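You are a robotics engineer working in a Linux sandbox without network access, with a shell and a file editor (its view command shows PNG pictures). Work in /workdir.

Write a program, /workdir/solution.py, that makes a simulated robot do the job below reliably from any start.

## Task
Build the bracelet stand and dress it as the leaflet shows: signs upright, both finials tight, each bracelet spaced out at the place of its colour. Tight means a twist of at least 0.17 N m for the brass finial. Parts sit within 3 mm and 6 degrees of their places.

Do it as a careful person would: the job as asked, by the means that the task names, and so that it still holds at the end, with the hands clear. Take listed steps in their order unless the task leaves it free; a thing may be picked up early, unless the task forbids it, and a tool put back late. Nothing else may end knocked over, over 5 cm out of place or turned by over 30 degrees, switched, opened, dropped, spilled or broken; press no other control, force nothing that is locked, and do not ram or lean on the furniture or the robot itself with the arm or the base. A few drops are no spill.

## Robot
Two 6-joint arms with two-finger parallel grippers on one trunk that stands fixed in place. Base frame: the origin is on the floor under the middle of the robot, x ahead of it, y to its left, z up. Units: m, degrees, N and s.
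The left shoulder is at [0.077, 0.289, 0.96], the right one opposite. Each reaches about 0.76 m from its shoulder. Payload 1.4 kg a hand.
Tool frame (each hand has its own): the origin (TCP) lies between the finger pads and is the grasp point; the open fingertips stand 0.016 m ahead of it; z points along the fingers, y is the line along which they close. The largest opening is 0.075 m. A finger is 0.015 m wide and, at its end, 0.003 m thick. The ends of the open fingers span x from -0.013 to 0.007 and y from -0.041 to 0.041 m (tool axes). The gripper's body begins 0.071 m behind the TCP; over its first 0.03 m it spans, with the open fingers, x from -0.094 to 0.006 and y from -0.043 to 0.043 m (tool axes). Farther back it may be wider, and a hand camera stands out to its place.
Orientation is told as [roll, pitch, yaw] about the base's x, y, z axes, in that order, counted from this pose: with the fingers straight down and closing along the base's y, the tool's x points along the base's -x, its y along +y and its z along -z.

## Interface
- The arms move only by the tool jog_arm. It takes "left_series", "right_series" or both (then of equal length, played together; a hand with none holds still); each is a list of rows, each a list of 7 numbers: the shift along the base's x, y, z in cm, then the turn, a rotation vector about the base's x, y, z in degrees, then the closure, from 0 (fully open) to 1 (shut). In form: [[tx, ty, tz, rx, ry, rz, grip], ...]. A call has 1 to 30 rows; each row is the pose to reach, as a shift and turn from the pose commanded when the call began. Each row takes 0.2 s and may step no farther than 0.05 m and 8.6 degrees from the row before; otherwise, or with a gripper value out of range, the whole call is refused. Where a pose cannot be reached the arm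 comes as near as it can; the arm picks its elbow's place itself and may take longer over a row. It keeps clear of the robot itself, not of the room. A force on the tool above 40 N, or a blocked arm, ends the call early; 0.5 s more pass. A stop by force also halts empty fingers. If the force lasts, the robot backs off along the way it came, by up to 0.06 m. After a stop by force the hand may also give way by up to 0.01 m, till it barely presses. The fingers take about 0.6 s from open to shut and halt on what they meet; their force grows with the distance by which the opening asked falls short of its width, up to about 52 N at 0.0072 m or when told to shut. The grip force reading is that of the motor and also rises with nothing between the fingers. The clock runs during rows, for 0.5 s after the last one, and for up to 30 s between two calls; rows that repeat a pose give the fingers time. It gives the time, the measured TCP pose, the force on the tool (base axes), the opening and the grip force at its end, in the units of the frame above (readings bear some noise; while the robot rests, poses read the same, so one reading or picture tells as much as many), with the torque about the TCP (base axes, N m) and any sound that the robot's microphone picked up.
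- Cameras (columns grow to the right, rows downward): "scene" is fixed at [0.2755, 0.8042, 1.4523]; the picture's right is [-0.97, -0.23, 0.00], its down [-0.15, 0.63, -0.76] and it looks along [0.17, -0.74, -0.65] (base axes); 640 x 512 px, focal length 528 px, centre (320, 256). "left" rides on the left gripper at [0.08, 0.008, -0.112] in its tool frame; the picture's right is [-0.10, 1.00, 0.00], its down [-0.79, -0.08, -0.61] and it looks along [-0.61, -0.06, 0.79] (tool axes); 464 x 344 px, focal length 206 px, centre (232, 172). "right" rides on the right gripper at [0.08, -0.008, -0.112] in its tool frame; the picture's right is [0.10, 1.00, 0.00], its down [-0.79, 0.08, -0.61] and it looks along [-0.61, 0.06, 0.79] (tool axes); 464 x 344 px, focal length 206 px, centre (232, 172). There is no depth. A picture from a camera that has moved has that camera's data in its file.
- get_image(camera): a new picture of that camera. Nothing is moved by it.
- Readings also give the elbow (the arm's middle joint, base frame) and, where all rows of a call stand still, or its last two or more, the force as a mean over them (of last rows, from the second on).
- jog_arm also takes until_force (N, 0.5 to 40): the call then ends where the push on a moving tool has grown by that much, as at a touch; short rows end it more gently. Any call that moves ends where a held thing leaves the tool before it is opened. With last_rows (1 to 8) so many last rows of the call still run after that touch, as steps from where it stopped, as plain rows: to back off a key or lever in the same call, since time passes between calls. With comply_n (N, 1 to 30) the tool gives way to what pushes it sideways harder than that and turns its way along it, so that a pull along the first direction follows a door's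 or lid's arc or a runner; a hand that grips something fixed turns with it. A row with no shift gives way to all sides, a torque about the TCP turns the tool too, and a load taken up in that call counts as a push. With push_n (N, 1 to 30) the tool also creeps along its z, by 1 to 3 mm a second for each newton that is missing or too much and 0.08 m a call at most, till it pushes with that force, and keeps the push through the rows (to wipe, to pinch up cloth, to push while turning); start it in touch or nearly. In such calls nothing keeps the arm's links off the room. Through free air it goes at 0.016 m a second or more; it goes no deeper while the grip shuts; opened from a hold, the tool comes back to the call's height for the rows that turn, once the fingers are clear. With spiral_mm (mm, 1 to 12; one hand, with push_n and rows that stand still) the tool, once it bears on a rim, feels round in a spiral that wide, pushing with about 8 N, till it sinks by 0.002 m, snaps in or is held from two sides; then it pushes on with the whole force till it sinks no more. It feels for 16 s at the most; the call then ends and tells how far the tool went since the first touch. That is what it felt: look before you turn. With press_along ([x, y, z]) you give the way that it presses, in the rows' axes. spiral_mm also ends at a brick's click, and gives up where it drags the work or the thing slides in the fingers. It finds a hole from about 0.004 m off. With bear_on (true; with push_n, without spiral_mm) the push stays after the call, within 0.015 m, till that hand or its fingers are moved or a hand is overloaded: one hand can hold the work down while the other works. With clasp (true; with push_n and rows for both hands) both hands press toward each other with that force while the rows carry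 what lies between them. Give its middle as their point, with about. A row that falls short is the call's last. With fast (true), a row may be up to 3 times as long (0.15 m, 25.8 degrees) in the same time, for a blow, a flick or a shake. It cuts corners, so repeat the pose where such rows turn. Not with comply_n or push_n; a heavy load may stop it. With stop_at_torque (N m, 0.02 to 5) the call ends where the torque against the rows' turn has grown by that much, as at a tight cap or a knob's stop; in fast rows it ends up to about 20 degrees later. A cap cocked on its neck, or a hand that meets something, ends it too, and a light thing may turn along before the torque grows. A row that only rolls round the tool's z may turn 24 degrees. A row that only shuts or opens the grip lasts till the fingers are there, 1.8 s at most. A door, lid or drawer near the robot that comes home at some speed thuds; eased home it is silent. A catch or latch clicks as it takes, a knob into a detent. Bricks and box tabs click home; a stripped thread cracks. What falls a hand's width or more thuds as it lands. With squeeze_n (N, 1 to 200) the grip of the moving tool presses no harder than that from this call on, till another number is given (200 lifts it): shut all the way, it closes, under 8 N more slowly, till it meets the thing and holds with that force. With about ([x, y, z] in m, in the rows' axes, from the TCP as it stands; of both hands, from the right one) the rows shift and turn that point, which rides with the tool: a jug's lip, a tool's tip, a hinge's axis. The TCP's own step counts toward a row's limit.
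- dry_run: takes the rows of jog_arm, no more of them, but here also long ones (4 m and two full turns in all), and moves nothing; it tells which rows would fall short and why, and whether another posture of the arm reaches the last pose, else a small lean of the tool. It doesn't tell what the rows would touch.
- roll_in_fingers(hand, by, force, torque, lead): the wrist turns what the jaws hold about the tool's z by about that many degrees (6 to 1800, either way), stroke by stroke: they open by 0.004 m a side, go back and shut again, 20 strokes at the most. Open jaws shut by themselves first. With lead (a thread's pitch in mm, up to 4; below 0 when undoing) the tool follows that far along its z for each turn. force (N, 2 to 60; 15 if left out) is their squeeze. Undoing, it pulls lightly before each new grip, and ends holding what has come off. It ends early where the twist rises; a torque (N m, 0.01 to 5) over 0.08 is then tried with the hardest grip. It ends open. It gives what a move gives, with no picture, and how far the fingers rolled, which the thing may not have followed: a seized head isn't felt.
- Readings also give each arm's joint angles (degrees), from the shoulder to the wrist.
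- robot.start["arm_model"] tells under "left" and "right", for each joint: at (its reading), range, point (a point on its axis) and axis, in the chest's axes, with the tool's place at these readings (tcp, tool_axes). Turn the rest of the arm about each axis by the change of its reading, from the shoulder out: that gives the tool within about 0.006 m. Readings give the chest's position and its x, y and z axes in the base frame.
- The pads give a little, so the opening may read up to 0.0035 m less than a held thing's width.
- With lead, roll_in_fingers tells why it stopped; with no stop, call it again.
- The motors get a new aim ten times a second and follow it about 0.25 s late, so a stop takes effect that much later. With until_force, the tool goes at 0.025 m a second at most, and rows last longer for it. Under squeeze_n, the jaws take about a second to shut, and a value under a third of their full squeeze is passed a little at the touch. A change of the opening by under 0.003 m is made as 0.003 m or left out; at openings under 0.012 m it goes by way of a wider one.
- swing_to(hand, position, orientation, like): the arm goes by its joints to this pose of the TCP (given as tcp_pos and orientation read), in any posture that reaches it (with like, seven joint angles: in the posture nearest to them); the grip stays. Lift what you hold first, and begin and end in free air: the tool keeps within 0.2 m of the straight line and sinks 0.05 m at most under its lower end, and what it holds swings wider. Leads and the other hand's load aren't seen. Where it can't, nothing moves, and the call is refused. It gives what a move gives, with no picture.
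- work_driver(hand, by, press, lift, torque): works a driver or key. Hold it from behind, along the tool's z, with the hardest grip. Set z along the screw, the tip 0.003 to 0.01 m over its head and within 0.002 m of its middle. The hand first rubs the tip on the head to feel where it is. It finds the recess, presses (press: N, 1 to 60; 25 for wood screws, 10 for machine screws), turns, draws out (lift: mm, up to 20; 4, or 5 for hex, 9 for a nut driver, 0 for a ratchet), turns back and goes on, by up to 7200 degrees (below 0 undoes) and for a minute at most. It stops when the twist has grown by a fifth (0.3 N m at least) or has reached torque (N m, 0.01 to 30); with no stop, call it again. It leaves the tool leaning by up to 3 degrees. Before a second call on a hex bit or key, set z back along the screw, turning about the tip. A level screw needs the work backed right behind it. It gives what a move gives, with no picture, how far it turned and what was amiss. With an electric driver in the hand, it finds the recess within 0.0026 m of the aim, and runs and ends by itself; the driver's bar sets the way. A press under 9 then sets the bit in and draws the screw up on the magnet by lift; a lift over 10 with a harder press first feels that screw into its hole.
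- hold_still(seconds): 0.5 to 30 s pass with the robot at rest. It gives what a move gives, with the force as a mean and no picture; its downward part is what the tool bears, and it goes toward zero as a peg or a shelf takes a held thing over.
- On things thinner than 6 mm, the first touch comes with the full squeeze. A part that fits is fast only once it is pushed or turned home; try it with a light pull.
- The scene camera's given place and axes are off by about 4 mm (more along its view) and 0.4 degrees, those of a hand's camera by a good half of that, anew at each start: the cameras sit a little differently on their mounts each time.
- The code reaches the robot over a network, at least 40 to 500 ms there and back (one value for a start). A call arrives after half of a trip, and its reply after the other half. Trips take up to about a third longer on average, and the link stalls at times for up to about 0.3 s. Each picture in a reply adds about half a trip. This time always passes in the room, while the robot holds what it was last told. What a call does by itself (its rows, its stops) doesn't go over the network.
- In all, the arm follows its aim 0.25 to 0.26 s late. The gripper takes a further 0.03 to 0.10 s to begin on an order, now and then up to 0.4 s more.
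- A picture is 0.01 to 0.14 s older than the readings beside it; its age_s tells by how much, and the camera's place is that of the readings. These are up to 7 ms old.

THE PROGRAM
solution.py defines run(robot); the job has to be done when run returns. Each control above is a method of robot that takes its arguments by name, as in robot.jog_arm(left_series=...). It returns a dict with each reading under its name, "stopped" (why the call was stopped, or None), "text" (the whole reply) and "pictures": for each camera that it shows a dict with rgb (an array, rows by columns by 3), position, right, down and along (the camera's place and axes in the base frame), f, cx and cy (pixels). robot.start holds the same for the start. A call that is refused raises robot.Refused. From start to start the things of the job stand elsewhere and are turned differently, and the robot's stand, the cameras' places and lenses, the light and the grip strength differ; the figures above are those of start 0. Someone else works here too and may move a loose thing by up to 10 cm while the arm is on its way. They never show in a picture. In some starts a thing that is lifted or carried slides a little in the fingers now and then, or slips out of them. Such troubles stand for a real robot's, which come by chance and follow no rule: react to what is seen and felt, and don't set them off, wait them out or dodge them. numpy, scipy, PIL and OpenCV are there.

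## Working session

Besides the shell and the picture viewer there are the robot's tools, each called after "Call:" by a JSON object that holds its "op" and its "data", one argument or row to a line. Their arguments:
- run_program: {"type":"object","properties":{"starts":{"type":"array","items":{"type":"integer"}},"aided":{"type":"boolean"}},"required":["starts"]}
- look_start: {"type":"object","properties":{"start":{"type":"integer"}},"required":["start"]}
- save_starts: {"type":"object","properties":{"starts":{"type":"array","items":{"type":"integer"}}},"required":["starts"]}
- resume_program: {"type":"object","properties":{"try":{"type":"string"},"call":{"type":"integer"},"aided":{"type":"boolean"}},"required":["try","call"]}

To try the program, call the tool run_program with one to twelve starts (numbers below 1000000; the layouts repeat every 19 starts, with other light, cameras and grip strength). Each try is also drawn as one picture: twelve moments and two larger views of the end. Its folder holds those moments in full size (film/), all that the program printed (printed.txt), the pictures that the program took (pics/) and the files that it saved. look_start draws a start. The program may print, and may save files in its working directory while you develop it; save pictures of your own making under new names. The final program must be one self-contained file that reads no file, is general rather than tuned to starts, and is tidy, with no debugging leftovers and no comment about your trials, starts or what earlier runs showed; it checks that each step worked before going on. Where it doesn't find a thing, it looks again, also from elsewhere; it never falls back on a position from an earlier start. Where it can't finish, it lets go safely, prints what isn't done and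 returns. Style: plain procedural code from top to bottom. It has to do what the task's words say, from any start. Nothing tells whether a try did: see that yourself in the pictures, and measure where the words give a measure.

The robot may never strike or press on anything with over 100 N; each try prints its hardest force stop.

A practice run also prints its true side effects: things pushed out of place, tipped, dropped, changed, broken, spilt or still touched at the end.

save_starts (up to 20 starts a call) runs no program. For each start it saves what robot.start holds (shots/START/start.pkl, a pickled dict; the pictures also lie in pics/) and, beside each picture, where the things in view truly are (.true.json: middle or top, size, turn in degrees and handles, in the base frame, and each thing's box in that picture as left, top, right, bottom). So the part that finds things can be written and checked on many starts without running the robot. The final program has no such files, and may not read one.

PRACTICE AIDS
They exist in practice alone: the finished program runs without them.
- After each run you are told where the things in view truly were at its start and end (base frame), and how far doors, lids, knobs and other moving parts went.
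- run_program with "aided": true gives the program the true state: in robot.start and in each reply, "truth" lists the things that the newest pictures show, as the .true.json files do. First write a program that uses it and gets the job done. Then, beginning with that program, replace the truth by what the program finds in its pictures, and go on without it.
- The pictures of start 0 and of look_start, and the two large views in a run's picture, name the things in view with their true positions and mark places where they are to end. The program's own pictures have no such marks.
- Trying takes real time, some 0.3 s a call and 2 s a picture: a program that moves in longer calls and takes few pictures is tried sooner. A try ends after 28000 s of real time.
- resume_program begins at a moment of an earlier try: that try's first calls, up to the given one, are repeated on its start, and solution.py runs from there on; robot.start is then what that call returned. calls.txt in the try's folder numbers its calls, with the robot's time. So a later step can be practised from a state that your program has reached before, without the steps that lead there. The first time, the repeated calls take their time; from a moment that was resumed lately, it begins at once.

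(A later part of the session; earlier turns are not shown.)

```bash
cd /workdir/dev; cat src/pb_fit.py src/pc_screw.py
```

```text
# ---------------------------------------------------------------- fitting parts together

# How a kind goes in: the corner that leads (mm), and along x and y: the tilt toward it, how far aside of its mate it comes down (mm)
# and the force (N) with which it then slides up to it. The last two are negative where the held part has the hole.
ENTRIES = {"sign": ((2, 27, -27), (14, 8), (1.2, 2.5, 0), (1.1, 1.4, 0)), "post": ((10, 10, 0), (8, 8), (3.5, 3.5, 0), (1, 1, 0)),
           "collar": ((11, 11, -4.5), (9, 9), (-2, -2, 0), (-1.2, -1.2, 0)), "bar": ((7.5, 7.5, -23), (8, 8), (-2.5, -2.5, 0), (-1.4, -1.4, 0)),
           "finial": ((2, 2, -11), (11, 11), (-1.8, -1.8, 0), (-1, -1, 0))}
WAYS = np.array([[1, 1, 0], [1, -1, 0], [-1, 1, 0], [-1, -1, 0]])
# A post leans in its socket by this share of its height before it resists.
POST_PLAY = 0.045
# The entry in stages: rows; shares of the way aside and of the mate's play; height (mm); shares of both tilts; shares of both
# sideways forces; and the downward force (N).
ENTRY_STAGES = [(0, 1, 0, 4, 1, 1, 0, 0, 0), (4, 1, 0, -3, 1, 1, 0, 0, 0), (2, 1, 0, -3, 1, 1, 0, 0, 2.5),
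                (4, -0.3, -1, -3, 1, 1, 1.2, 1.2, 2.5), (2, -0.3, -1, -4, 1, 1, 1.2, 1.2, 2.5),
                (5, -0.3, -1, -4, 0, 1, 1, 1.8, 2), (1, -0.3, -1, -4, 0, 1, 1, 1.8, 2),
                (6, -0.3, -1, -5, 0, 0, 0.7, 1.3, 2.5), (3, 0, -0.3, -6, 0, 0, 0.2, 0.3, 3.5)]


def stages(*keys):
    """Values, one a row, that go evenly from each key (rows, values...) to the next."""
    keys = np.array(keys, float)
    return np.stack([np.interp(np.arange(1, keys[:, 0].sum() + 1), np.cumsum(keys[:, 0]), column) for column in keys[:, 1:].T], -1)


def entry_poses(entry, mouth, way):
    """Poses of a part about the mouth of its place, row by row, the forces on its leading corner, and that corner."""
    corner, (along, across), aside, force, play = entry
    rows, corner = stages(*ENTRY_STAGES), (way + UP) * corner / 1000
    places = rows[:, 2:3] * UP + (rows[:, 1:2] * play - rows[:, :1] * aside) * way
    tilts = pose(rot(rows[:, [4, 3, 3]] * [-way[1] * across, way[0] * along, 0]))
    forces = (rows[:, [5, 6, 6]] * force * way) @ mouth[:3, :3].T - rows[:, 7:] * UP
    return mouth @ pose(p=corner + places / 1000) @ tilts @ pose(p=-corner), forces, corner


def best_ways(hand, entry, mouth, post):
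    """The corners toward which the held part can be tilted, first the one with the most room."""
    costs = []
    for way in WAYS:
        poses = entry_poses(entry, mouth, way)[0][::3]
        q = joints_for(hand, poses @ inv(ARMS[hand]["hold"]))
        room = min(arm_room(hand, q, ARMS[hand]["width"], [post]).min(), thing_room(THINGS[ARMS[hand]["held"]]["kind"], poses, [post or "base"]).min())
        costs.append(strain(q).max() + 100 * max(0.015 - room, 0) if room > 0 else np.inf)
    dbg("ways", np.array(costs))
    return [WAYS[k] for k in np.argsort(costs) if np.isfinite(costs[k])]


def catch(robot, hand, entry, mouth, way):
    """Dip one corner into its mate, slide up to it and straighten, first one way and then the other.
    Gives how deep (m) the part then is."""
    poses, forces, corner = entry_poses(entry, mouth, way)
    carry(robot, hand, poses[0], 0.008)
    dbg("catch", way[:2], (put(inv(mouth) @ held_pose(hand), [corner])[0] - corner) * 1000)
    for part in np.split(np.arange(len(poses)), [6, 12, 18]):
        press(robot, hand, poses[part], np.c_[forces, 0 * forces][part], corner)
        reached = put(inv(mouth) @ held_pose(hand), [corner])[0] - corner
        dbg("   ..", reached * 1000, turn_of(inv(mouth) @ held_pose(hand)))
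        if (reached * way * np.sign(entry[3])).max() > 0.007 + entry[4] / 1000:
            return 0.0
    return -reached[2]


def entry_for(step):
    """A kind's entry, widened by how far (mm) its post leans at that height."""
    corner, tilts, aside, force = ENTRIES[step["family"]]
    play = POST_PLAY * (SHAFT[step["post"]] + TENON * (step["family"] != "collar")) if step["post"] else 0
    return corner, tilts, np.array(aside) - play / 2 * (step["family"] != "finial"), force, play


def anchor(robot, hand, mate, picture=None):
    """The pose that takes a part of the stand from where it is noted to where this hand's camera sees it.
    The base stands in for a part that is hidden; if neither is there, the base counts as lost."""
    picture, thing, base = picture or snap(robot, hand), THINGS[mate], THINGS["base"]["pose"]
    if ARMS[hand]["held"]:
        see_hold(hand, picture)
    view = view_with_load(hand, picture, mate, "base")
    seen, share, count, _ = refine("base", base, [view], [3, 3, 2, 0.5, 0.5, 1], 5)
    offset, merit = seen @ inv(base) if share > 0.6 else np.eye(4), 0.0
    dbg("base", off(offset @ thing["pose"], thing["pose"]), share, count)
    if mate != "base":
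        seen, merit = track(thing["kind"], offset @ thing["pose"], [view], [2, 2, 1, 1, 1, 1.5])
        dbg("mate", off(seen @ shift(z=SHAFT.get(mate, 0) / 1000), thing["pose"] @ shift(z=SHAFT.get(mate, 0) / 1000)), merit)
        offset = seen @ inv(thing["pose"]) if merit > 0.4 else offset
    if count > 25 and share < 0.3 and merit < 0.25:
        THINGS["base"]["state"] = "guessed"
        raise RuntimeError("the base isn't where it was")
    return offset


def enter_mouth(robot, hand, goal, step):
    """Lead the held part into or over its mate, by another corner at each try. Gives how deep (m) it then is."""
    entry, mouth = entry_for(step), goal @ shift(z=step["depth"])
    if not (ways := best_ways(hand, entry, mouth, step["post"])):
        raise RuntimeError("no room to tilt it")
    if step["post"]:
        carry(robot, hand, mouth @ shift(z=0.004), 0.008)
    return catch(robot, hand, entry, mouth, ways[step["attempt"] % len(ways)])


def insert(robot, hand, P, step, mate):
    """Set a sign or post into the base, or a collar or bar over its post. Tells whether it went home.
    One that has slid in the fingers unseen seems to stay high, so later tries allow for that."""
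    goal = anchor(robot, hand, mate) @ P
    return enter_mouth(robot, hand, goal, step) > 0.006 and sink(robot, hand, goal, 5) < (0.016 if step["attempt"] > 1 else 0.003)


def withdraw(robot, hand, step):
    """Take the held part straight off its place, if it is there."""
    base, now = THINGS["base"]["pose"], held_pose(hand)
    place, out = (base @ step["place"])[:3, 3], base[:3, :3] @ step["out"]
    left = (place + out - now[:3, 3]) @ unit(out)
    if 0.002 < left < np.linalg.norm(out) + 0.03 and np.linalg.norm(np.cross(place - now[:3, 3], unit(out))) < 0.03:
        relax(robot, hand)
        if step["family"] == "bracelet":
            carry(robot, hand, now := moved(now, SAG + (place[2] - now[2, 3]) * UP), 0.006)
        carry(robot, hand, moved(now, left * unit(out)), 0.006)


def hang(robot, hand, P, step, mate):
    """Lower a bracelet onto its bar, and again with a corrected aim till it is at its place."""
    along, bias = THINGS["base"]["pose"][:3, :3] @ unit(step["out"]), 0.0
    for left in range(6)[::-1]:
        goal = anchor(robot, hand, mate) @ P
        carry(robot, hand, moved(goal, -bias * along - 0.001 * UP), 0.004)
        miss = (held_pose(hand) - goal)[:3, 3] @ along
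        dbg("hung", off(held_pose(hand), goal), bias * 1000)
        if abs(miss) < 0.0008 or not left:
            break
        bias += 0.7 * miss
        carry(robot, hand, moved(goal, 0.012 * along + SAG), 0.005)


def thread(robot, hand, P, step, mate):
    """Pass a bracelet over the end of its bar and along to its place. Tells whether it went on."""
    out, goal = THINGS["base"]["pose"][:3, :3] @ step["out"], moved(anchor(robot, hand, mate) @ P, SAG)
    carry(robot, hand, moved(goal, out - 0.008 * unit(out)), 0.008)
    dbg("mouth", off(held_pose(hand), moved(goal, out)))
    carry(robot, hand, moved(goal, 0.012 * unit(out)), 0.008)
    if (held_pose(hand) - goal)[:3, 3] @ unit(out) > 0.018:
        return False
    hang(robot, hand, P, step, mate)
    return True


# ---------------------------------------------------------------- screwing a finial on

TURNING_GRASP = pinches(spin(), 0, -8, (35,), 24)[0]
THREAD_LENGTH, THREAD_PITCH = 0.0053, 0.0008
# The twist asked for, and the most that the joints' friction adds to its reading (N m).
TIGHT, TWIST_FRICTION = 0.17, 0.1


def is_fast(robot, hand, mate):
    """Try with a light pull whether the held finial is on its thread: then it hardly rises, or its bar rises with it."""
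    relax(robot, hand)
    start, bar = held_pose(hand), anchor(robot, hand, mate) @ THINGS[mate]["pose"]
    carry(robot, hand, moved(start, 0.011 * UP), 0.004)
    views, lift = [glance(robot, hand, mate)], held_pose(hand) @ inv(start)
    stayed, rose = [closeness("bar", refine("bar", T, views, [1, 1, 0.5, 1, 1, 1], 3)[0], views) for T in (bar, lift @ bar)]
    dbg("pull", off(held_pose(hand), start), stayed, rose)
    if fast := (held_pose(hand) - start)[2, 3] < 0.004 or rose > max(stayed + 0.08, 0.4):
        sink(robot, hand, start, 4)
    return fast


def set_on_stud(robot, hand, P, step, mate):
    """Set a finial on its stud. Tells whether the thread took it; one that drops right down belongs on the other post."""
    goal, finial = anchor(robot, hand, mate) @ P, THINGS[ARMS[hand]["held"]]
    height = sink(robot, hand, goal, 3) if enter_mouth(robot, hand, goal, step) > 0.002 else step["depth"]
    if abs(height - THREAD_LENGTH) < 0.002 or is_fast(robot, hand, mate):
        return True
    if height < THREAD_LENGTH:
        finial["misfit"] = step["post"]
    return False


def about_stud(goal, height, yaws):
    """Poses of a finial that stands so high above its place, at these turns."""
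    return moved(goal @ pose(rot(np.asarray(yaws, float)[:, None] * UP)), height * UP)


def stroke_of(hand, goal, name, mate):
    """The longest run of turns, clockwise from above, through which the hand can follow a finial."""
    yaws = np.arange(180, -181, -5)
    q = joints_for(hand, about_stud(goal, 0.0, yaws) @ TURNING_GRASP[0])
    fine = np.maximum(strain(q), strain(joints_for(hand, about_stud(goal, 0.045, yaws) @ TURNING_GRASP[0]))) < 1.1
    fine[fine] = arm_room(hand, q[fine], 0.04, [name], [mate]) > 0.006
    run = max(np.split(np.arange(len(yaws)), np.nonzero(~fine)[0]), key=len)
    return yaws[run[fine[run]]]


def turn_on_stud(robot, hand, goal, turns, yaw, force=0.0):
    """Turn the hand about the stud to that yaw, bearing down with that force on a finial that has had so many turns."""
    now, height = yaw_of(inv(goal) @ held_pose(hand)), max(THREAD_LENGTH - THREAD_PITCH * turns, 0) + 0.0005
    yaws = np.linspace(now, yaw, int(abs(yaw - now) / 6.5) + 3)[1:]
    press(robot, hand, about_stud(goal, height, yaws), np.tile(force * DOWNWARD, (len(yaws), 1)), (0, 0, -0.011))


def tighten(robot, step, mate):
    """Screw a finial down, stroke by stroke, till it has twice resisted with more than the twist that is asked for."""
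    finial, P = THINGS[step["by"]], THINGS["base"]["pose"] @ step["place"]
    hand, yaws = max([(hand, stroke_of(hand, P, step["by"], mate)) for hand in SIDE], key=lambda stroke: len(stroke[1]))
    if len(yaws) < 8:
        raise RuntimeError("no room to turn it")
    arm, stops = ARMS[hand], np.linspace(yaws[0], yaws[-1], len(yaws) // 12 + 2)
    dbg("tighten", hand, stops)
    make_way(robot, hand)
    grip(robot, hand, 0.04)
    travel(robot, hand, joints_for(hand, about_stud(P, 0.045, stops)[0] @ TURNING_GRASP[0]))
    goal, arm["hold"] = anchor(robot, hand, mate) @ P, inv(TURNING_GRASP[0])
    carry(robot, hand, about_stud(goal, THREAD_LENGTH, stops)[0], 0.006)
    while step["resisted"] < 2:
        turn_on_stud(robot, hand, goal, step["turns"], stops[0])
        grip(robot, hand, 0.0, 45)
        if abs(arm["width"] - 0.024) > 0.004:
            finial["state"] = "guessed"
            grip(robot, hand, 0.04)
            glide(robot, hand, moved(tool_of(hand), LIFT))
            raise RuntimeError("it isn't between the fingers")
        if step["turns"] > 13:
            step["turns"] = 6.0
            if not is_fast(robot, hand, mate):
                finial.update(state="held", misfit=step["post"])
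                arm["held"], arm["grasp"] = step["by"], TURNING_GRASP
                glide(robot, hand, moved(tool_of(hand), LIFT / 2))
            raise RuntimeError("it doesn't get tight")
        for start, stop in zip(stops, stops[1:]) if step["turns"] > 4.5 else [stops[[0, -1]]]:
            if step["resisted"] < 2:
                step["turns"] += (start - stop) / 360
                turn_on_stud(robot, hand, goal, step["turns"], stop, 1)
                step["resisted"] += step["turns"] > 5.5 and arm["twist"] > TIGHT + TWIST_FRICTION
                dbg("   turn", step["turns"], off(held_pose(hand), about_stud(goal, 0, [stop])[0]), arm["twist"])
        relax(robot, hand)
        grip(robot, hand, 0.04)
    glide(robot, hand, moved(tool_of(hand), LIFT))
```

```bash
cd /workdir/dev; cat src/pd_job.py
```

```text
# ---------------------------------------------------------------- the job

def built():
    return ["base"] + [name for name, thing in THINGS.items() if thing["state"] == "placed"]


def spare_for(step):
    return 0.007 if step["family"] == "sign" else 0.016


def mate_of(step):
    P = THINGS["base"]["pose"] @ step["place"]
    return min((name for name in built() if THINGS[name]["kind"] == step["mate"]), key=lambda name: gap(THINGS[name]["pose"], P)[0])


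def stations_on_stand(name, step, grasps):
    base, close = THINGS["base"]["pose"], [] if step["family"] == "bracelet" else built()
    return stations(name, base @ step["place"], grasps, base[:3, :3] @ step["out"], spare_for(step), close, 0.012)


def suits(name, step):
    thing = THINGS[name]
    return step["part"] in (name, thing["kind"]) and thing["state"] != "placed" and thing.get("misfit", "") != step["post"]


def best_pick(step):
    """The part that is fetched for a step, the (hand, grasp) that serves both to pick it up and to fit it, if there is one,
    and its stations where it lies and on the stand."""
    options = []
    for name in [name for name in THINGS if suits(name, step)]:
        wanted = stations_on_stand(name, step, grasps_of(name, True))
        picks = picks_of(name, usable(wanted))
        key, cost = cheapest(picks, wanted)
        options.append((min(cost, 100) + 100 * (not wanted), name, key, picks, wanted))
    return min(options, key=lambda option: option[0])[1:]


def stretch_for(step, todo):
    """Where the base has to stand for a step."""
    base = THINGS["base"]
    if step["family"] != "sign" or stands_in(FAR):
        return FAR if step["family"] == "sign" else NEAR
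    now = base["pose"]
    relocate("base", now if stands_in(NEAR) else on_plan(places_in(NEAR)[6]), "loose")
    fine = all(best_pick(other)[1] for other in todo if other["family"] == "sign")
    relocate("base", now, "loose")
    return NEAR if fine else FAR


def fetch(robot, step):
    """Pick up a part for this step with a grasp that also serves at its place, or make such a grasp possible."""
    name, key, picks, wanted = best_pick(step)
    if not wanted:
        raise RuntimeError("no hand can put it in its place")
    if key:
        take(robot, name, key, picks[key])
    else:
        park(robot, name, wanted, [plan_of(THINGS["base"]["pose"])])


def try_fit(robot, hand, P, step):
    """One try at bringing the held part to its place and fitting it. Tells whether it worked."""
    fit = {"bracelet": thread, "finial": set_on_stud}.get(step["family"], insert)
    hover = moved(P, THINGS["base"]["pose"][:3, :3] @ step["out"] + SAG * (fit is thread))
    try:
        travel(robot, hand, joints_for(hand, hover @ inv(ARMS[hand]["hold"])))
        dbg("MARK", "hover " + step["part"], hand, P)
        return fit(robot, hand, P, step, mate_of(step))
    except mishaps(robot) as trouble:
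        if has_lost(hand) or not is_all_known():
            raise
        print(f"{step['part']}: {trouble}")
        return fit is set_on_stud and gap(held_pose(hand), P)[0] < 0.02 and is_fast(robot, hand, mate_of(step))


def deliver(robot, hand, step):
    """Take the held part to its place and fit it, or put it down if it is held amiss."""
    arm, name, base = ARMS[hand], ARMS[hand]["held"], THINGS["base"]["pose"]
    for step["attempt"] in range(7):
        withdraw(robot, hand, step)
        if step["attempt"] == 6 or not suits(name, step) or not (found := stations_on_stand(name, step, {(hand, 0): arm["grasp"]})):
            break
        _, P, back, _ = found[hand, 0]
        if try_fit(robot, hand, P, step):
            step.update(by=name, turns=0.0, resisted=0)
            return let_go(robot, hand, P, back, spare_for(step), "placed")
    if suits(name, step) or not step["attempt"]:
        park(robot, name, stations_on_stand(name, step, grasps_of(name, True)) or any_fitting(name), [plan_of(base)])


def rehang(robot, step):
    """Take a bracelet that hangs beside its place, and hang it anew."""
    name, place = step["by"], THINGS["base"]["pose"] @ step["place"]
    if not (found := stations(name, THINGS[name]["pose"], grasps_of(name, True), SAG, 0.01, built())):
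        raise RuntimeError("no hand can shift it")
    key = min(found, key=lambda key: found[key][0])
    if take(robot, name, key, found[key], SAG):
        P = min(place @ HANDLING["bracelet"][2], key=lambda P: gap(P, held_pose(key[0]))[1])
        hang(robot, key[0], P, step, mate_of(step))
        let_go(robot, key[0], P, found[key][2], 0.01, "placed")


def miss_of(step, T):
    """How far (m) a part at this pose is from its place, in that place's axes; a bracelet's x runs along its bar."""
    return (inv(THINGS["base"]["pose"] @ step["place"]) @ T)[:3, 3]


def skew_of(step, T):
    """The angle between a bracelet's axis and that of its bar."""
    return np.degrees(np.arccos(min(abs((THINGS["base"]["pose"] @ step["place"])[:3, 0] @ T[:3, 0]), 1)))


def is_seated(step, T):
    """Whether a part at this pose is in its place; for a bracelet, anywhere on its half of the bar will do."""
    slack = {"bracelet": [0.085, 0.01, 0.007], "finial": [0.009, 0.009, 0.008], "bar": [0.009, 0.009, 0.003]}
    return (np.abs(miss_of(step, T)) < slack.get(step["family"], [0.004, 0.004, 0.003])).all()


def review(steps):
    """Open the steps whose part is no longer placed, and count a part as placed that has dropped into its place."""
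    for step in steps:
        if step["by"] and THINGS[step["by"]]["state"] != "placed":
            step["by"] = None
        if not step["by"] and not any(suits(name, step) for name in THINGS):
            for thing in THINGS.values():
                thing.pop("misfit", None)
        for name, thing in THINGS.items():
            if not step["by"] and suits(name, step) and thing["state"] == "loose" and is_seated(step, thing["pose"]):
                step["by"], thing["state"] = name, "placed"


def see_part(robot, step):
    """The pose of a placed part, seen from where the nearer hand is or else from other sides; None if it isn't there.
    At the final check it is measured from two sides."""
    name, hung, views, fits = step["by"], step["family"] == "bracelet", [], []
    thing, hand = THINGS[name], min(SIDE, key=lambda hand: gap(tool_of(hand), THINGS[name]["pose"])[0])
    centre, place = middle_of(thing["kind"], thing["pose"]), THINGS["base"]["pose"] @ step["place"]
    spread, trust, least = ([5, 1, 0.5, 1, 1, 7], 0.0, 0.25) if hung else ([2] * 6, 0.08, 0.3)
    for again in range(3 + step["done"]):
        across = abs(unit((tool_of(hand) @ camera_on(hand))[:3, 3] - centre) @ place[:3, 0]) < 0.65 or not hung
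        near = across and not again and not step["done"] and np.linalg.norm(tool_of(hand)[:3, 3] - centre) < 0.13
        hand = hand if near else nearer_hand(centre)
        if view := glance(robot, hand) if near else look_at(robot, hand, centre, 0.19, views, [name], place[:3, 0] * hung):
            views.append(view)
            offset = anchor(robot, hand, mate_of(step), view["picture"])
            seen, merit = track(thing["kind"], offset @ thing["pose"], [view_with_load(hand, view["picture"], name)],
                                spread, offset @ pose(place[:3, :3], centre), trust)
            dbg("CHECK", name, 1000 * miss_of(step, inv(offset) @ seen), skew_of(step, inv(offset) @ seen), merit)
            if merit > least and is_seated(step, inv(offset) @ seen):
                fits.append(inv(offset) @ seen)
        if len(fits) > step["done"]:
            break
    return blend(fits[0], fits[-1], [0.5])[0] if fits else None


def is_in_place(robot, step):
    """Look whether a part is where it belongs. A bracelet that hangs beside its place or askew is hung anew."""
    name, seen = step["by"], see_part(robot, step)
    dbg("TRUE", step)
    if seen is None:
        THINGS[name]["state"] = "guessed"
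        find_again(robot, name)
        review([step])
        return bool(step["by"]) and step["family"] != "bracelet"
    if step["family"] == "bracelet" and (abs(miss_of(step, seen)[0]) > 0.0015 + 0.0003 * step["done"] or skew_of(step, seen) > 3.5):
        THINGS[name]["pose"], step["done"] = seen, False
        rehang(robot, step)
        return False
    return True


def next_step(todo):
    """The first step that is open; of those that the leaflet shows together, one that is begun goes first."""
    held = holding() and ARMS[holding()]["held"]
    begun = lambda step: step["by"] or held and suits(held, step)
    return next((step for step in todo if step["family"] == todo[0]["family"] != "bracelet" and begun(step)), todo[0])


def make_ready(robot, step, todo):
    """Stand the base where a step needs it as long as it can be gripped, and clear the room round it before the first bar."""
    kinds = [THINGS[name]["kind"] for name in built()]
    if not set(kinds) & set(POSTS):
        place_base(robot, stretch_for(step, todo))
    if step["family"] == "bar" and "bar" not in kinds:
        clear_round(robot)


def advance(robot, step, todo):
    """Do the next thing that a step needs. Tells whether the step is then done."""
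    if not step["by"] and not holding():
        make_ready(robot, step, todo)
    if not step["by"] and not holding() and is_all_known():
        fetch(robot, step)
    if not step["by"] and holding():
        deliver(robot, holding(), step)
    if step["by"] and step["family"] == "finial" and step["resisted"] < 2:
        tighten(robot, step, mate_of(step))
    return bool(step["by"]) and is_in_place(robot, step)


def assemble(robot, todo):
    """Work through the steps, with further tries after any mishap; those that are done leave the list."""
    tries = 0
    while todo and (tries := tries + 1) <= 16:
        dbg("MARK", "step " + todo[0]["part"], todo)
        try:
            recover(robot)
            review(todo)
            if advance(robot, step := next_step(todo), todo):
                step["done"], tries = True, 0
                todo[:] = [other for other in todo if other is not step]
        except mishaps(robot) as trouble:
            print(f"{todo[0]['part']}: {trouble}")


def stand_clear(robot, todo):
    """Put down what is still held, and take both arms away from the stand."""
    for _ in range(4):
        try:
            recover(robot, False)
            if hand := holding():
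                for step in todo[:1]:
                    withdraw(robot, hand, step)
                put_aside(robot, ARMS[hand]["held"], [plan_of(THINGS["base"]["pose"])])
            for hand in SIDE:
                make_way(robot, hand)
            return
        except mishaps(robot) as trouble:
            print(trouble)
    if hand := holding():
        grip(robot, hand, FULL_OPEN)


def run(robot):
    steps = leaflet_steps()
    todo = list(steps)
    for arm in ARMS.values():
        arm.update(grip=0.0, held=None)
    note(robot.start)
    try:
        for hand in SIDE:
            swing(robot, hand, posture(hand, *SURVEY[0]))
        get_bearings(robot)
        assemble(robot, todo)
        if not todo:
            todo += sorted((step for step in steps if step["family"] == "bracelet"), key=lambda step: step["place"][1, 3] > 0)
            assemble(robot, todo)
    except (LookupError, *mishaps(robot)) as trouble:
        print(trouble)
    stand_clear(robot, todo)
    print("Not done: " + ", ".join(step["part"] for step in todo) if todo else "The stand is built and dressed.")
```

```bash
cd /workdir/dev; cat src/pa_base.py; cat hooks.py full.py skip.py
```

```text
# ---------------------------------------------------------------- sliding the base to face the robot

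BASE_HALF = np.array([0.104, 0.102])
# The base is held by the wall between a socket and its rear or front face.
BASE_GRASPS = [grasp for x, width in ((90.25, 27.5), (-72.25, 63.5)) for yaw in (90, -90)
               for grasp in pinches(shift(x=x / 1000) @ spin(z=yaw), 0, -7, (-30, -15, 0, 15, 30), width)]
BASE_DRAG, BASE_GYRATION = 5.5, 0.15
# The stretches of x in which the base is stood: near for building on it, far for signs that are held with much tilt.
NEAR, FAR = (0.36, 0.41), (0.465, 0.5)


def on_plan(rows):
    """Poses of the base for rows of x, y and yaw."""
    rows = np.asarray(rows, float)
    return pose(rot(rows[..., 2:] * UP), rows * [1, 1, 0] + (TABLE_Z + 0.028) * UP)


def plan_of(T):
    return np.r_[T[:2, 3], yaw_of(T)]


def slide_rows(corners, step):
    """Rows of x, y and yaw that pass through these corners, about a step apart."""
    legs = [np.linspace(a, b, int(np.linalg.norm((b - a) * [1, 1, 0.002]) / step) + 2)[1:] for a, b in zip(corners, corners[1:])]
    return np.vstack([corners[0], *legs])


def sweep_room(rows, points):
    """The least distance of each point from the base on its way."""
    over = np.abs(put(inv(on_plan(rows)), points)[..., :2]) - BASE_HALF
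    return (np.linalg.norm(np.maximum(over, 0), axis=-1) + np.minimum(over.max(-1), 0)).min(0)


def places_in(stretch):
    """Plan rows at which the base stands in a stretch, facing the robot and well on the table."""
    return [np.array([max(x, TABLE[0, 0] + 0.112), y, 0]) for x in np.linspace(*stretch, 6) for y in np.linspace(-0.06, 0.06, 13)]


def stands_in(stretch):
    misses = np.abs(np.array(places_in(stretch)) - plan_of(THINGS["base"]["pose"]))
    return (misses < [0.02, 0.015, 5]).all(1).any()


def plan_slide(stretch):
    """A way for the base into a stretch: a shift, a turn and a shift. Gives its rows and the parts that lie in that way."""
    start = plan_of(THINGS["base"]["pose"])
    names = [name for name in THINGS if name not in built() + ["trunk"]]
    outlines = [put(THINGS[name]["pose"], SHAPES[THINGS[name]["kind"]]["edges"][:, :3]) for name in names]
    outlines = [points[np.argsort(points[:, 2] > TABLE_Z + 0.05, kind="stable")[:80]] for points in outlines]
    firsts, points = np.cumsum([0] + [len(points) for points in outlines[:-1]]), np.vstack(outlines)
    kinds = np.array([THINGS[name]["kind"] for name in names])
    movable = np.isin(kinds, ["bar", "collar", "finial", "bracelet"])
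    asked = np.minimum(np.minimum.reduceat(sweep_room([start], points), firsts) - 0.002, 0.012)
    lack = lambda rows: np.maximum(asked - np.minimum.reduceat(sweep_room(rows, points), firsts), 0)
    price = lambda rows: np.where(movable, lack(rows) > 0.004, lack(rows) * np.where(kinds == "tray", 150, 400)).sum() + 0.01 * len(rows)
    goal = min(places_in(stretch), key=lambda goal: price([goal]) + 40 * max(goal[0] - stretch[0] - 0.01, 0) + 300 * goal[1] ** 2 + np.hypot(*(goal - start)[:2]))
    pivots = [start[:2]] + [goal[:2] + [x, y] for x in np.arange(0, 0.15, 0.015) for y in np.arange(-0.06, 0.08, 0.015)]
    ways = [[start, np.r_[pivot, start[2]], np.r_[pivot, 0], goal] for pivot in pivots]
    ways = ways if abs(start[2]) > 15 else [[start, goal], [start, np.r_[start[0], goal[1:]], goal]]
    rows = slide_rows(min(ways, key=lambda corners: price(slide_rows(corners, 0.025))), 0.005)
    dbg("slide", start, goal, {n: round(1000 * v) for n, v in zip(names, lack(rows)) if v > 0})
    trays = [name for name, hit in zip(names, (kinds == "tray") & (lack(rows) > 0.009)) if hit and not THINGS[name]["tried"]]
    return rows, [name for name, hit in zip(names, movable & (lack(rows) > 0.004)) if hit] + trays


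def best_stroke(rows):
    """The (hand, grasp) that takes the base farthest along these rows, and for how many rows."""
    strokes = []
    for hand in SIDE:
        for g, (G, width, price) in enumerate(BASE_GRASPS):
            tools = on_plan(rows) @ G
            q, above = joints_for(hand, tools), joints_for(hand, moved(tools, LIFT))
            costs = np.maximum(strain(q), strain(above))
            count = np.argmin(np.r_[costs < 1.5, False])
            count = np.argmin(np.r_[arm_room(hand, q[:count], width + 0.016, built()) > 0.008, False])
            if count > 1 and arm_room(hand, q[0], width + 0.016, ["base"]) > 0.003:
                strokes.append((count - 15 * (costs[:count].mean() + price) - 3 * THINGS["base"]["tried"].count((hand, g)), (hand, g), count))
    if not strokes:
        raise RuntimeError("no hold on the base")
    return max(strokes)[1:]


def drag_wrenches(rows):
    """The force and torque that keep the base sliding along these rows."""
    twists = unit(np.gradient(rows, axis=0) * [1, 1, np.radians(BASE_GYRATION)]) * BASE_DRAG
    return twists @ np.array([[1, 0, 0, 0, 0, 0], [0, 1, 0, 0, 0, 0], [0, 0, 0, 0, 0, BASE_GYRATION]])


def see_base(robot, hand):
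    """Fit the base anew from where the hand is; if it isn't there, it counts as lost."""
    T, merit = track("base", THINGS["base"]["pose"], [glance(robot, hand, "base")], [4, 4, 1, 0.3, 0.3, 2])
    dbg("base", (plan_of(T) - plan_of(THINGS["base"]["pose"])) * [1000, 1000, 1], round(merit, 2))
    if merit < 0.5:
        THINGS["base"]["state"] = "guessed"
        raise RuntimeError("it isn't where it was")
    relocate("base", on_plan(plan_of(T)), "loose")
    return T


def stroke_base(robot, rows):
    """Take the base by a wall and slide it along as many of these rows as one hand can."""
    (hand, g), count = best_stroke(rows)
    (G, width, _), arm, base = BASE_GRASPS[g], ARMS[hand], THINGS["base"]
    base["tried"].append((hand, g))
    make_way(robot, hand)
    grip(robot, hand, width + 0.016)
    travel(robot, hand, joints_for(hand, moved(base["pose"] @ G, LIFT)))
    B = see_base(robot, hand)
    glide(robot, hand, moved(B @ G, 0.012 * UP))
    glide(robot, hand, moved(B @ G, -0.002 * UP), 0.006)
    dbg("at", err(hand, B @ G), hand, width, count, len(rows))
    grip(robot, hand, 0.0)
    dbg("width", arm["width"], width)
    if abs(arm["width"] - width) > 0.004:
        base["state"] = "guessed"
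        grip(robot, hand, width + 0.016)
        glide(robot, hand, moved(B @ G, LIFT))
        raise RuntimeError("its wall isn't between the fingers")
    arm["held"], arm["hold"], base["state"] = "base", inv(tool_of(hand)) @ B, "held"
    path = rows[:count] + (plan_of(B) - rows[0]) * [1, 1, 0] * np.linspace(1, 0, count)[:, None]
    level = B @ inv(on_plan(plan_of(B)))
    for part in np.array_split(np.arange(count), count // 12 + 1):
        press(robot, hand, level @ on_plan(path[part]), drag_wrenches(path)[part] + 2 * DOWNWARD)
        dbg("lag", off(held_pose(hand), level @ on_plan(path[part[-1]])))
    let_go(robot, hand, on_plan(plan_of(held_pose(hand))), LIFT, 0.014, "loose")
    see_base(robot, hand)


def any_fitting(name):
    """All the grasps by which a thing is fitted, as stations."""
    return {key: (0, None, None, grasp) for key, grasp in grasps_of(name, True).items()}


def shove_tray(robot, name, rows):
    """Push a tray just out of the base's way, once and by less than a thing may be out of place, and see where it then is."""
    tray = THINGS[name]
    outline = put(tray["pose"], SHAPES["tray"]["edges"][:, :3])
    steps = [length * way for length in (0.015, 0.025, 0.035) for way in (tray["pose"] @ turns(2, 90))[:, :3, 0]]
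    gain = lambda step: min(sweep_room(rows, outline + step).min(), 0.007) - sweep_room(rows, outline).min()
    plans = [(-gain(step), *plan[1:], step) for step in steps if gain(step) > 0.003 and is_clear_way(name, step)
             for plan in sorted(plan_push(name, step), key=lambda plan: plan[0])]
    tray["tried"].append(None)
    try:
        if plans:
            push(robot, name, *min(plans, key=lambda plan: plan[0])[1:])
            if views := close_views(robot, name, tray["pose"], 2):
                dbg("tray", off(track("tray", tray["pose"], views, [5, 5, 0.3, 0.1, 0.1, 4], trust=0.02)[0], tray["pose"]))
                relocate(name, track("tray", tray["pose"], views, [5, 5, 0.3, 0.1, 0.1, 4], trust=0.02)[0], "loose")
    finally:
        tray["state"] = "loose"


def put_aside(robot, name, rows):
    if THINGS[name]["kind"] == "tray":
        shove_tray(robot, name, rows)
    else:
        park(robot, name, any_fitting(name), rows)


def is_too_near(name, rows):
    """Whether a part stands where bracelets pass onto the lower bar, or no hand could get at it beside the built stand."""
    P = THINGS[name]["pose"]
    points = put(inv(on_plan(rows[0])) @ P, SHAPES[THINGS[name]["kind"]]["edges"][:, :3])
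    blocks = (np.abs(points - [-0.03, 0, 0.072]) < [0.042, 0.175, 0.046]).all(1).any()
    return blocks or sweep_room(rows, P[None, :3, 3]) < 0.15 and not stations_later(name, P, grasps_of(name), rows)


def clear_round(robot):
    """Move away the parts that would be too near once the bars are on."""
    rows = [plan_of(THINGS["base"]["pose"])]
    for name in [name for name, thing in THINGS.items() if thing["kind"] in ("bracelet", "finial", "bar") and name not in built()]:
        for _ in range(4):
            try:
                recover(robot)
                if not holding() and not is_too_near(name, rows):
                    break
                put_aside(robot, ARMS[holding()]["held"] if holding() else name, rows)
            except mishaps(robot) as trouble:
                print(f"{name}: {trouble}")


def place_base(robot, stretch):
    """Slide the base into a stretch and turn its front to the robot, after clearing its way."""
    for _ in range(20):
        try:
            recover(robot)
            if stands_in(stretch) and not holding():
                return
            dbg("MARK", "face")
            rows, in_the_way = plan_slide(stretch)
            for name in [ARMS[holding()]["held"]] if holding() else in_the_way:
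                if is_all_known():
                    put_aside(robot, name, rows[::-4][::-1])
            if is_all_known() and not holding():
                stroke_base(robot, rows)
        except mishaps(robot) as trouble:
            print(f"base: {trouble}")
    raise LookupError("the base didn't slide into place")

# ---- dev hooks
import pickle,time as _time,traceback
np.set_printoptions(precision=2,suppress=True,linewidth=200)
LOG={'shots':[],'calls':[],'marks':[]}; TRUTH={}
def spy(robot):
    class Spy:
        Refused=robot.Refused; start=robot.start
        def get_image(self,camera):
            r=robot.get_image(camera=camera); p=dict(r['pictures'][camera]); p['cam']=camera; del p['rgb']
            if camera in ARMS:
                a=ARMS[camera]; p.update(w=a['width'],way=np.copy(a['way']),held=a.get('held'),hold=a.get('hold'),things={n:dict(t) for n,t in THINGS.items()},arm={k:a[k] for k in('errors','mount','cast') if k in a})
            p['truth']=r.get('truth'); p['call']=len(LOG['calls']); TRUTH['now']=r.get('truth'); [TRUTH.update(base=pose(rot([0,0,t['yaw']+90]),t['centre'][:2]+[.768])) for t in r.get('truth') or [] if 'base' in t['name']]; LOG['shots'].append(p); LOG['calls'].append(('pic',camera)); return r
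        def __getattr__(self,n):
            def f(**k):
                r=getattr(robot,n)(**k); LOG['calls'].append((n,{a:b for a,b in k.items() if 'series' not in a},{a:b for a,b in r.items() if a not in('pictures','truth')},k.get('left_series',k.get('right_series')),{h:np.copy(ARMS[h].get('aim')) for h in SIDE})); TRUTH['reply']=r; return r
            return f
    return Spy()
def dump():
    pickle.dump(LOG,open('log.pkl','wb'))
def begin(robot):
    for arm in ARMS.values(): arm.update(grip=0.0,held=None)
    note(robot.start)
    for hand in SIDE: swing(robot,hand,posture(hand,*SURVEY[0]))
def err(hand,T):
    D=tool_of(hand); return np.r_[(D-T)[:3,3]*1000,turn_of(D@inv(T))]
import copy; cv2.setNumThreads(1)
def state():
    return copy.deepcopy({'things':THINGS,'table':TABLE,'arms':ARMS})
def mark(name):
    LOG['marks'].append((name,len(LOG['calls']),state()))
def restore(st,robot):
    THINGS.clear(); THINGS.update(st['things']); TABLE[:]=st['table']
    for h in SIDE: ARMS[h].clear(); ARMS[h].update(st['arms'][h])
    for t in THINGS.values(): t.setdefault('tried',[]); t.setdefault('missed',[])
    note(robot.start) if 'left_tcp_pos' in robot.start else None

def resume(robot,s=None,file=None):
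    st=pickle.load(open(file,'rb')) if file else pickle.load(open('/workdir/dev/worlds.pkl','rb'))[s][2]
    restore(st,robot)
def wrench(hand):
    r=TRUTH['reply']; return np.r_[r[hand+'_wrist_force'],r[hand+'_torque']]
def off(A,B): return np.r_[(A-B)[:3,3]*1000,turn_of(A@inv(B))]
def fmt(x):
    if isinstance(x,np.ndarray): return '['+' '.join(('%.1f' if np.abs(x).max(initial=0)>1 or x.size>3 else '%.3f')%v for v in x.ravel())+']'
    return '%.4g'%x if isinstance(x,(float,np.floating)) else str(x)
def true_miss(step):
    ts=TRUTH.get('now') or []
    B=TRUTH.get('base')
    if not ts or B is None: return
    key={'bar':'velvet'}.get(step['family'],step['family']); want=step['place'][:3,3]+UP*({'short post':.063,'tall post':.106}.get(step['part'],0))
    c=[(put(inv(B),[t['centre']])[0]-want,t) for t in ts if key in t['name']]
    if c:
        d,t=min(c,key=lambda e:np.linalg.norm(e[0])); print('  TRUE',step['part'],fmt(d*1000),'yaw %.0f tilt %s'%(wrap(t['yaw']-yaw_of(B),90),t['tilt']))
def dbg(*a):
    if a[0]=='TRUE': true_miss(a[1])
    elif a[0]=='FOUND': true_found(a[1])
    elif a[0]=='MARK': LOG['marks'].append((a[1],len(LOG['calls']),state(),copy.deepcopy(a[2:]))); print('@',len(LOG['marks'])-1,a[1],'call',len(LOG['calls']),'shot',len(LOG['shots']),'cpu',round(_time.process_time()),flush=True)
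    else: print(' ',*map(fmt,a))
def tr(robot,h,*keys):
    for t in robot.get_image(camera=h).get('truth') or []:
        if any(k in t['name'] for k in keys) and np.hypot(*(np.array(t['centre'])-THINGS['base']['pose'][:3,3])[:2])<.17: print('   T',t['name'],t['centre'],t['yaw'],t['tilt'])
def flatten():
    for n,t in THINGS.items():
        if t['kind'] in('collar','finial') and t['state']=='loose': t['pose'][2,3]=TABLE_Z+RESTS[t['kind']]['upright'][0][2,3]
def from_mark(robot):
    st=pickle.load(open('/tmp/mark.pkl','rb')); restore(st[2],robot); return st[3] if len(st)>3 else None

def true_found(name):
    t=THINGS[name]; m=middle_of(t['kind'],t['pose']); key={'bar':'velvet'}.get(t['kind'],t['kind'].split()[-1]); B=TRUTH.get('base')
    W=THINGS['base']['pose']@inv(B) if B is not None and name!='base' else np.eye(4)
    c=[(put(W,[x['centre']])[0]-m,x) for x in TRUTH.get('now') or [] if key in x['name']]
    o='  FOUND %s %s %s axes x %s z %s'%(name,t['rest'],fmt(m),fmt(t['pose'][:3,0]),fmt(t['pose'][:3,2]))
    if c: d,x=min(c,key=lambda e:np.linalg.norm(e[0])); o+=' TRUE off %s yaw %s tilt %s'%(fmt(d*1000),x['yaw'],x['tilt'])
    print(o,flush=True)
def skip_look(robot):
    """state after look_round for starts 0-18, recognised by the arms' first readings"""
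    ids=pickle.load(open('/workdir/dev/ids.pkl','rb')); me=np.r_[robot.start['left_tcp_pos'],robot.start['right_tcp_pos']]
    s=min(ids,key=lambda s:np.abs(ids[s]-me).max()); assert np.abs(ids[s]-me).max()<.002
    begin(robot); now={h:{k:ARMS[h][k] for k in('q','way','width','aim','grip','held','twist')} for h in SIDE}
    st=copy.deepcopy(pickle.load(open('/workdir/dev/worlds.pkl','rb'))[s][2]); THINGS.clear(); THINGS.update(st['things']); TABLE[:]=st['table']
    for h in SIDE: ARMS[h].update(st['arms'][h]); ARMS[h].update(now[h])
    for t in THINGS.values():
        t.update(tried=[],missed=[])
        if t['kind'] in HANDLING: set_down(t)
    return s
def inject(chance,seed,most=1):
    """drop what is carried, now and then"""
    global travel
    plain,rng,count=travel,np.random.default_rng(seed),{}
    def travel(robot,hand,goal):
        global follow
        name=ARMS[hand]['held']
        if not name or np.abs(goal-ARMS[hand]['q']).max()<10 or count.get(name,0)>=most or rng.random()>chance: return plain(robot,hand,goal)
        count[name]=count.get(name,0)+1; real=follow
        follow=lambda robot,hand,postures: real(robot,hand,postures[:max(2,int(len(postures)*rng.uniform(.1,.95)))])
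        try: plain(robot,hand,goal)
        finally: follow=real
        grip(robot,hand,ARMS[hand]['width']+.01); grip(robot,hand,0.); raise RuntimeError('INJECTED drop of '+name)
_say=print
def print(*a,**k):
    with open('dbg.txt','a') as f: _say(*a,file=f)
    if str(a[0]).startswith(('END','Not done','The stand')): _say(*a)
_run=run
def run(robot):
    robot=spy(robot)
    try: _run(robot)
    except Exception: print(traceback.format_exc(limit=-4)); print("END crash")
    print('END calls',len(LOG['calls']),'cpu',round(_time.process_time())); dump()
_run=run
def run(robot):
    global get_bearings
    robot=spy(robot)
    def get_bearings(robot):
        s=skip_look(robot)
        if CHANCE: inject(CHANCE,s+SEED)
    try: _run(robot)
    except Exception: print(traceback.format_exc(limit=-4)); print('END crash')
    print('END calls',len(LOG['calls']),'cpu',round(_time.process_time())); dump()
CHANCE,SEED=0,0
```

```bash
cd /workdir/runs/062_start74; ls; grep -n "post" dbg.txt | head -60 | cut -c1-220
```

```text
calls.txt
dbg.txt
film
film.png
log.pkl
pics
printed.txt
solution.py
68:@ 7 step tall post call 228 shot 79 cpu 60
77:  take tall post ('left', 6) [0.606 0.310 0.746] tool z [0.501 -0.007 -0.866]
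83:@ 9 hover tall post call 253 shot 84 cpu 62
94:  CHECK tall post [-0.171 0.225 -0.699] 0.4358 0.6677
95:@ 10 step short post call 264 shot 86 cpu 62
96:  take short post ('left', 5) [0.605 0.250 0.746] tool z [0.343 -0.004 -0.939]
102:@ 11 hover short post call 275 shot 89 cpu 63
113:  CHECK short post [0.826 -0.259 0.579] 0.5928 0.6522
```

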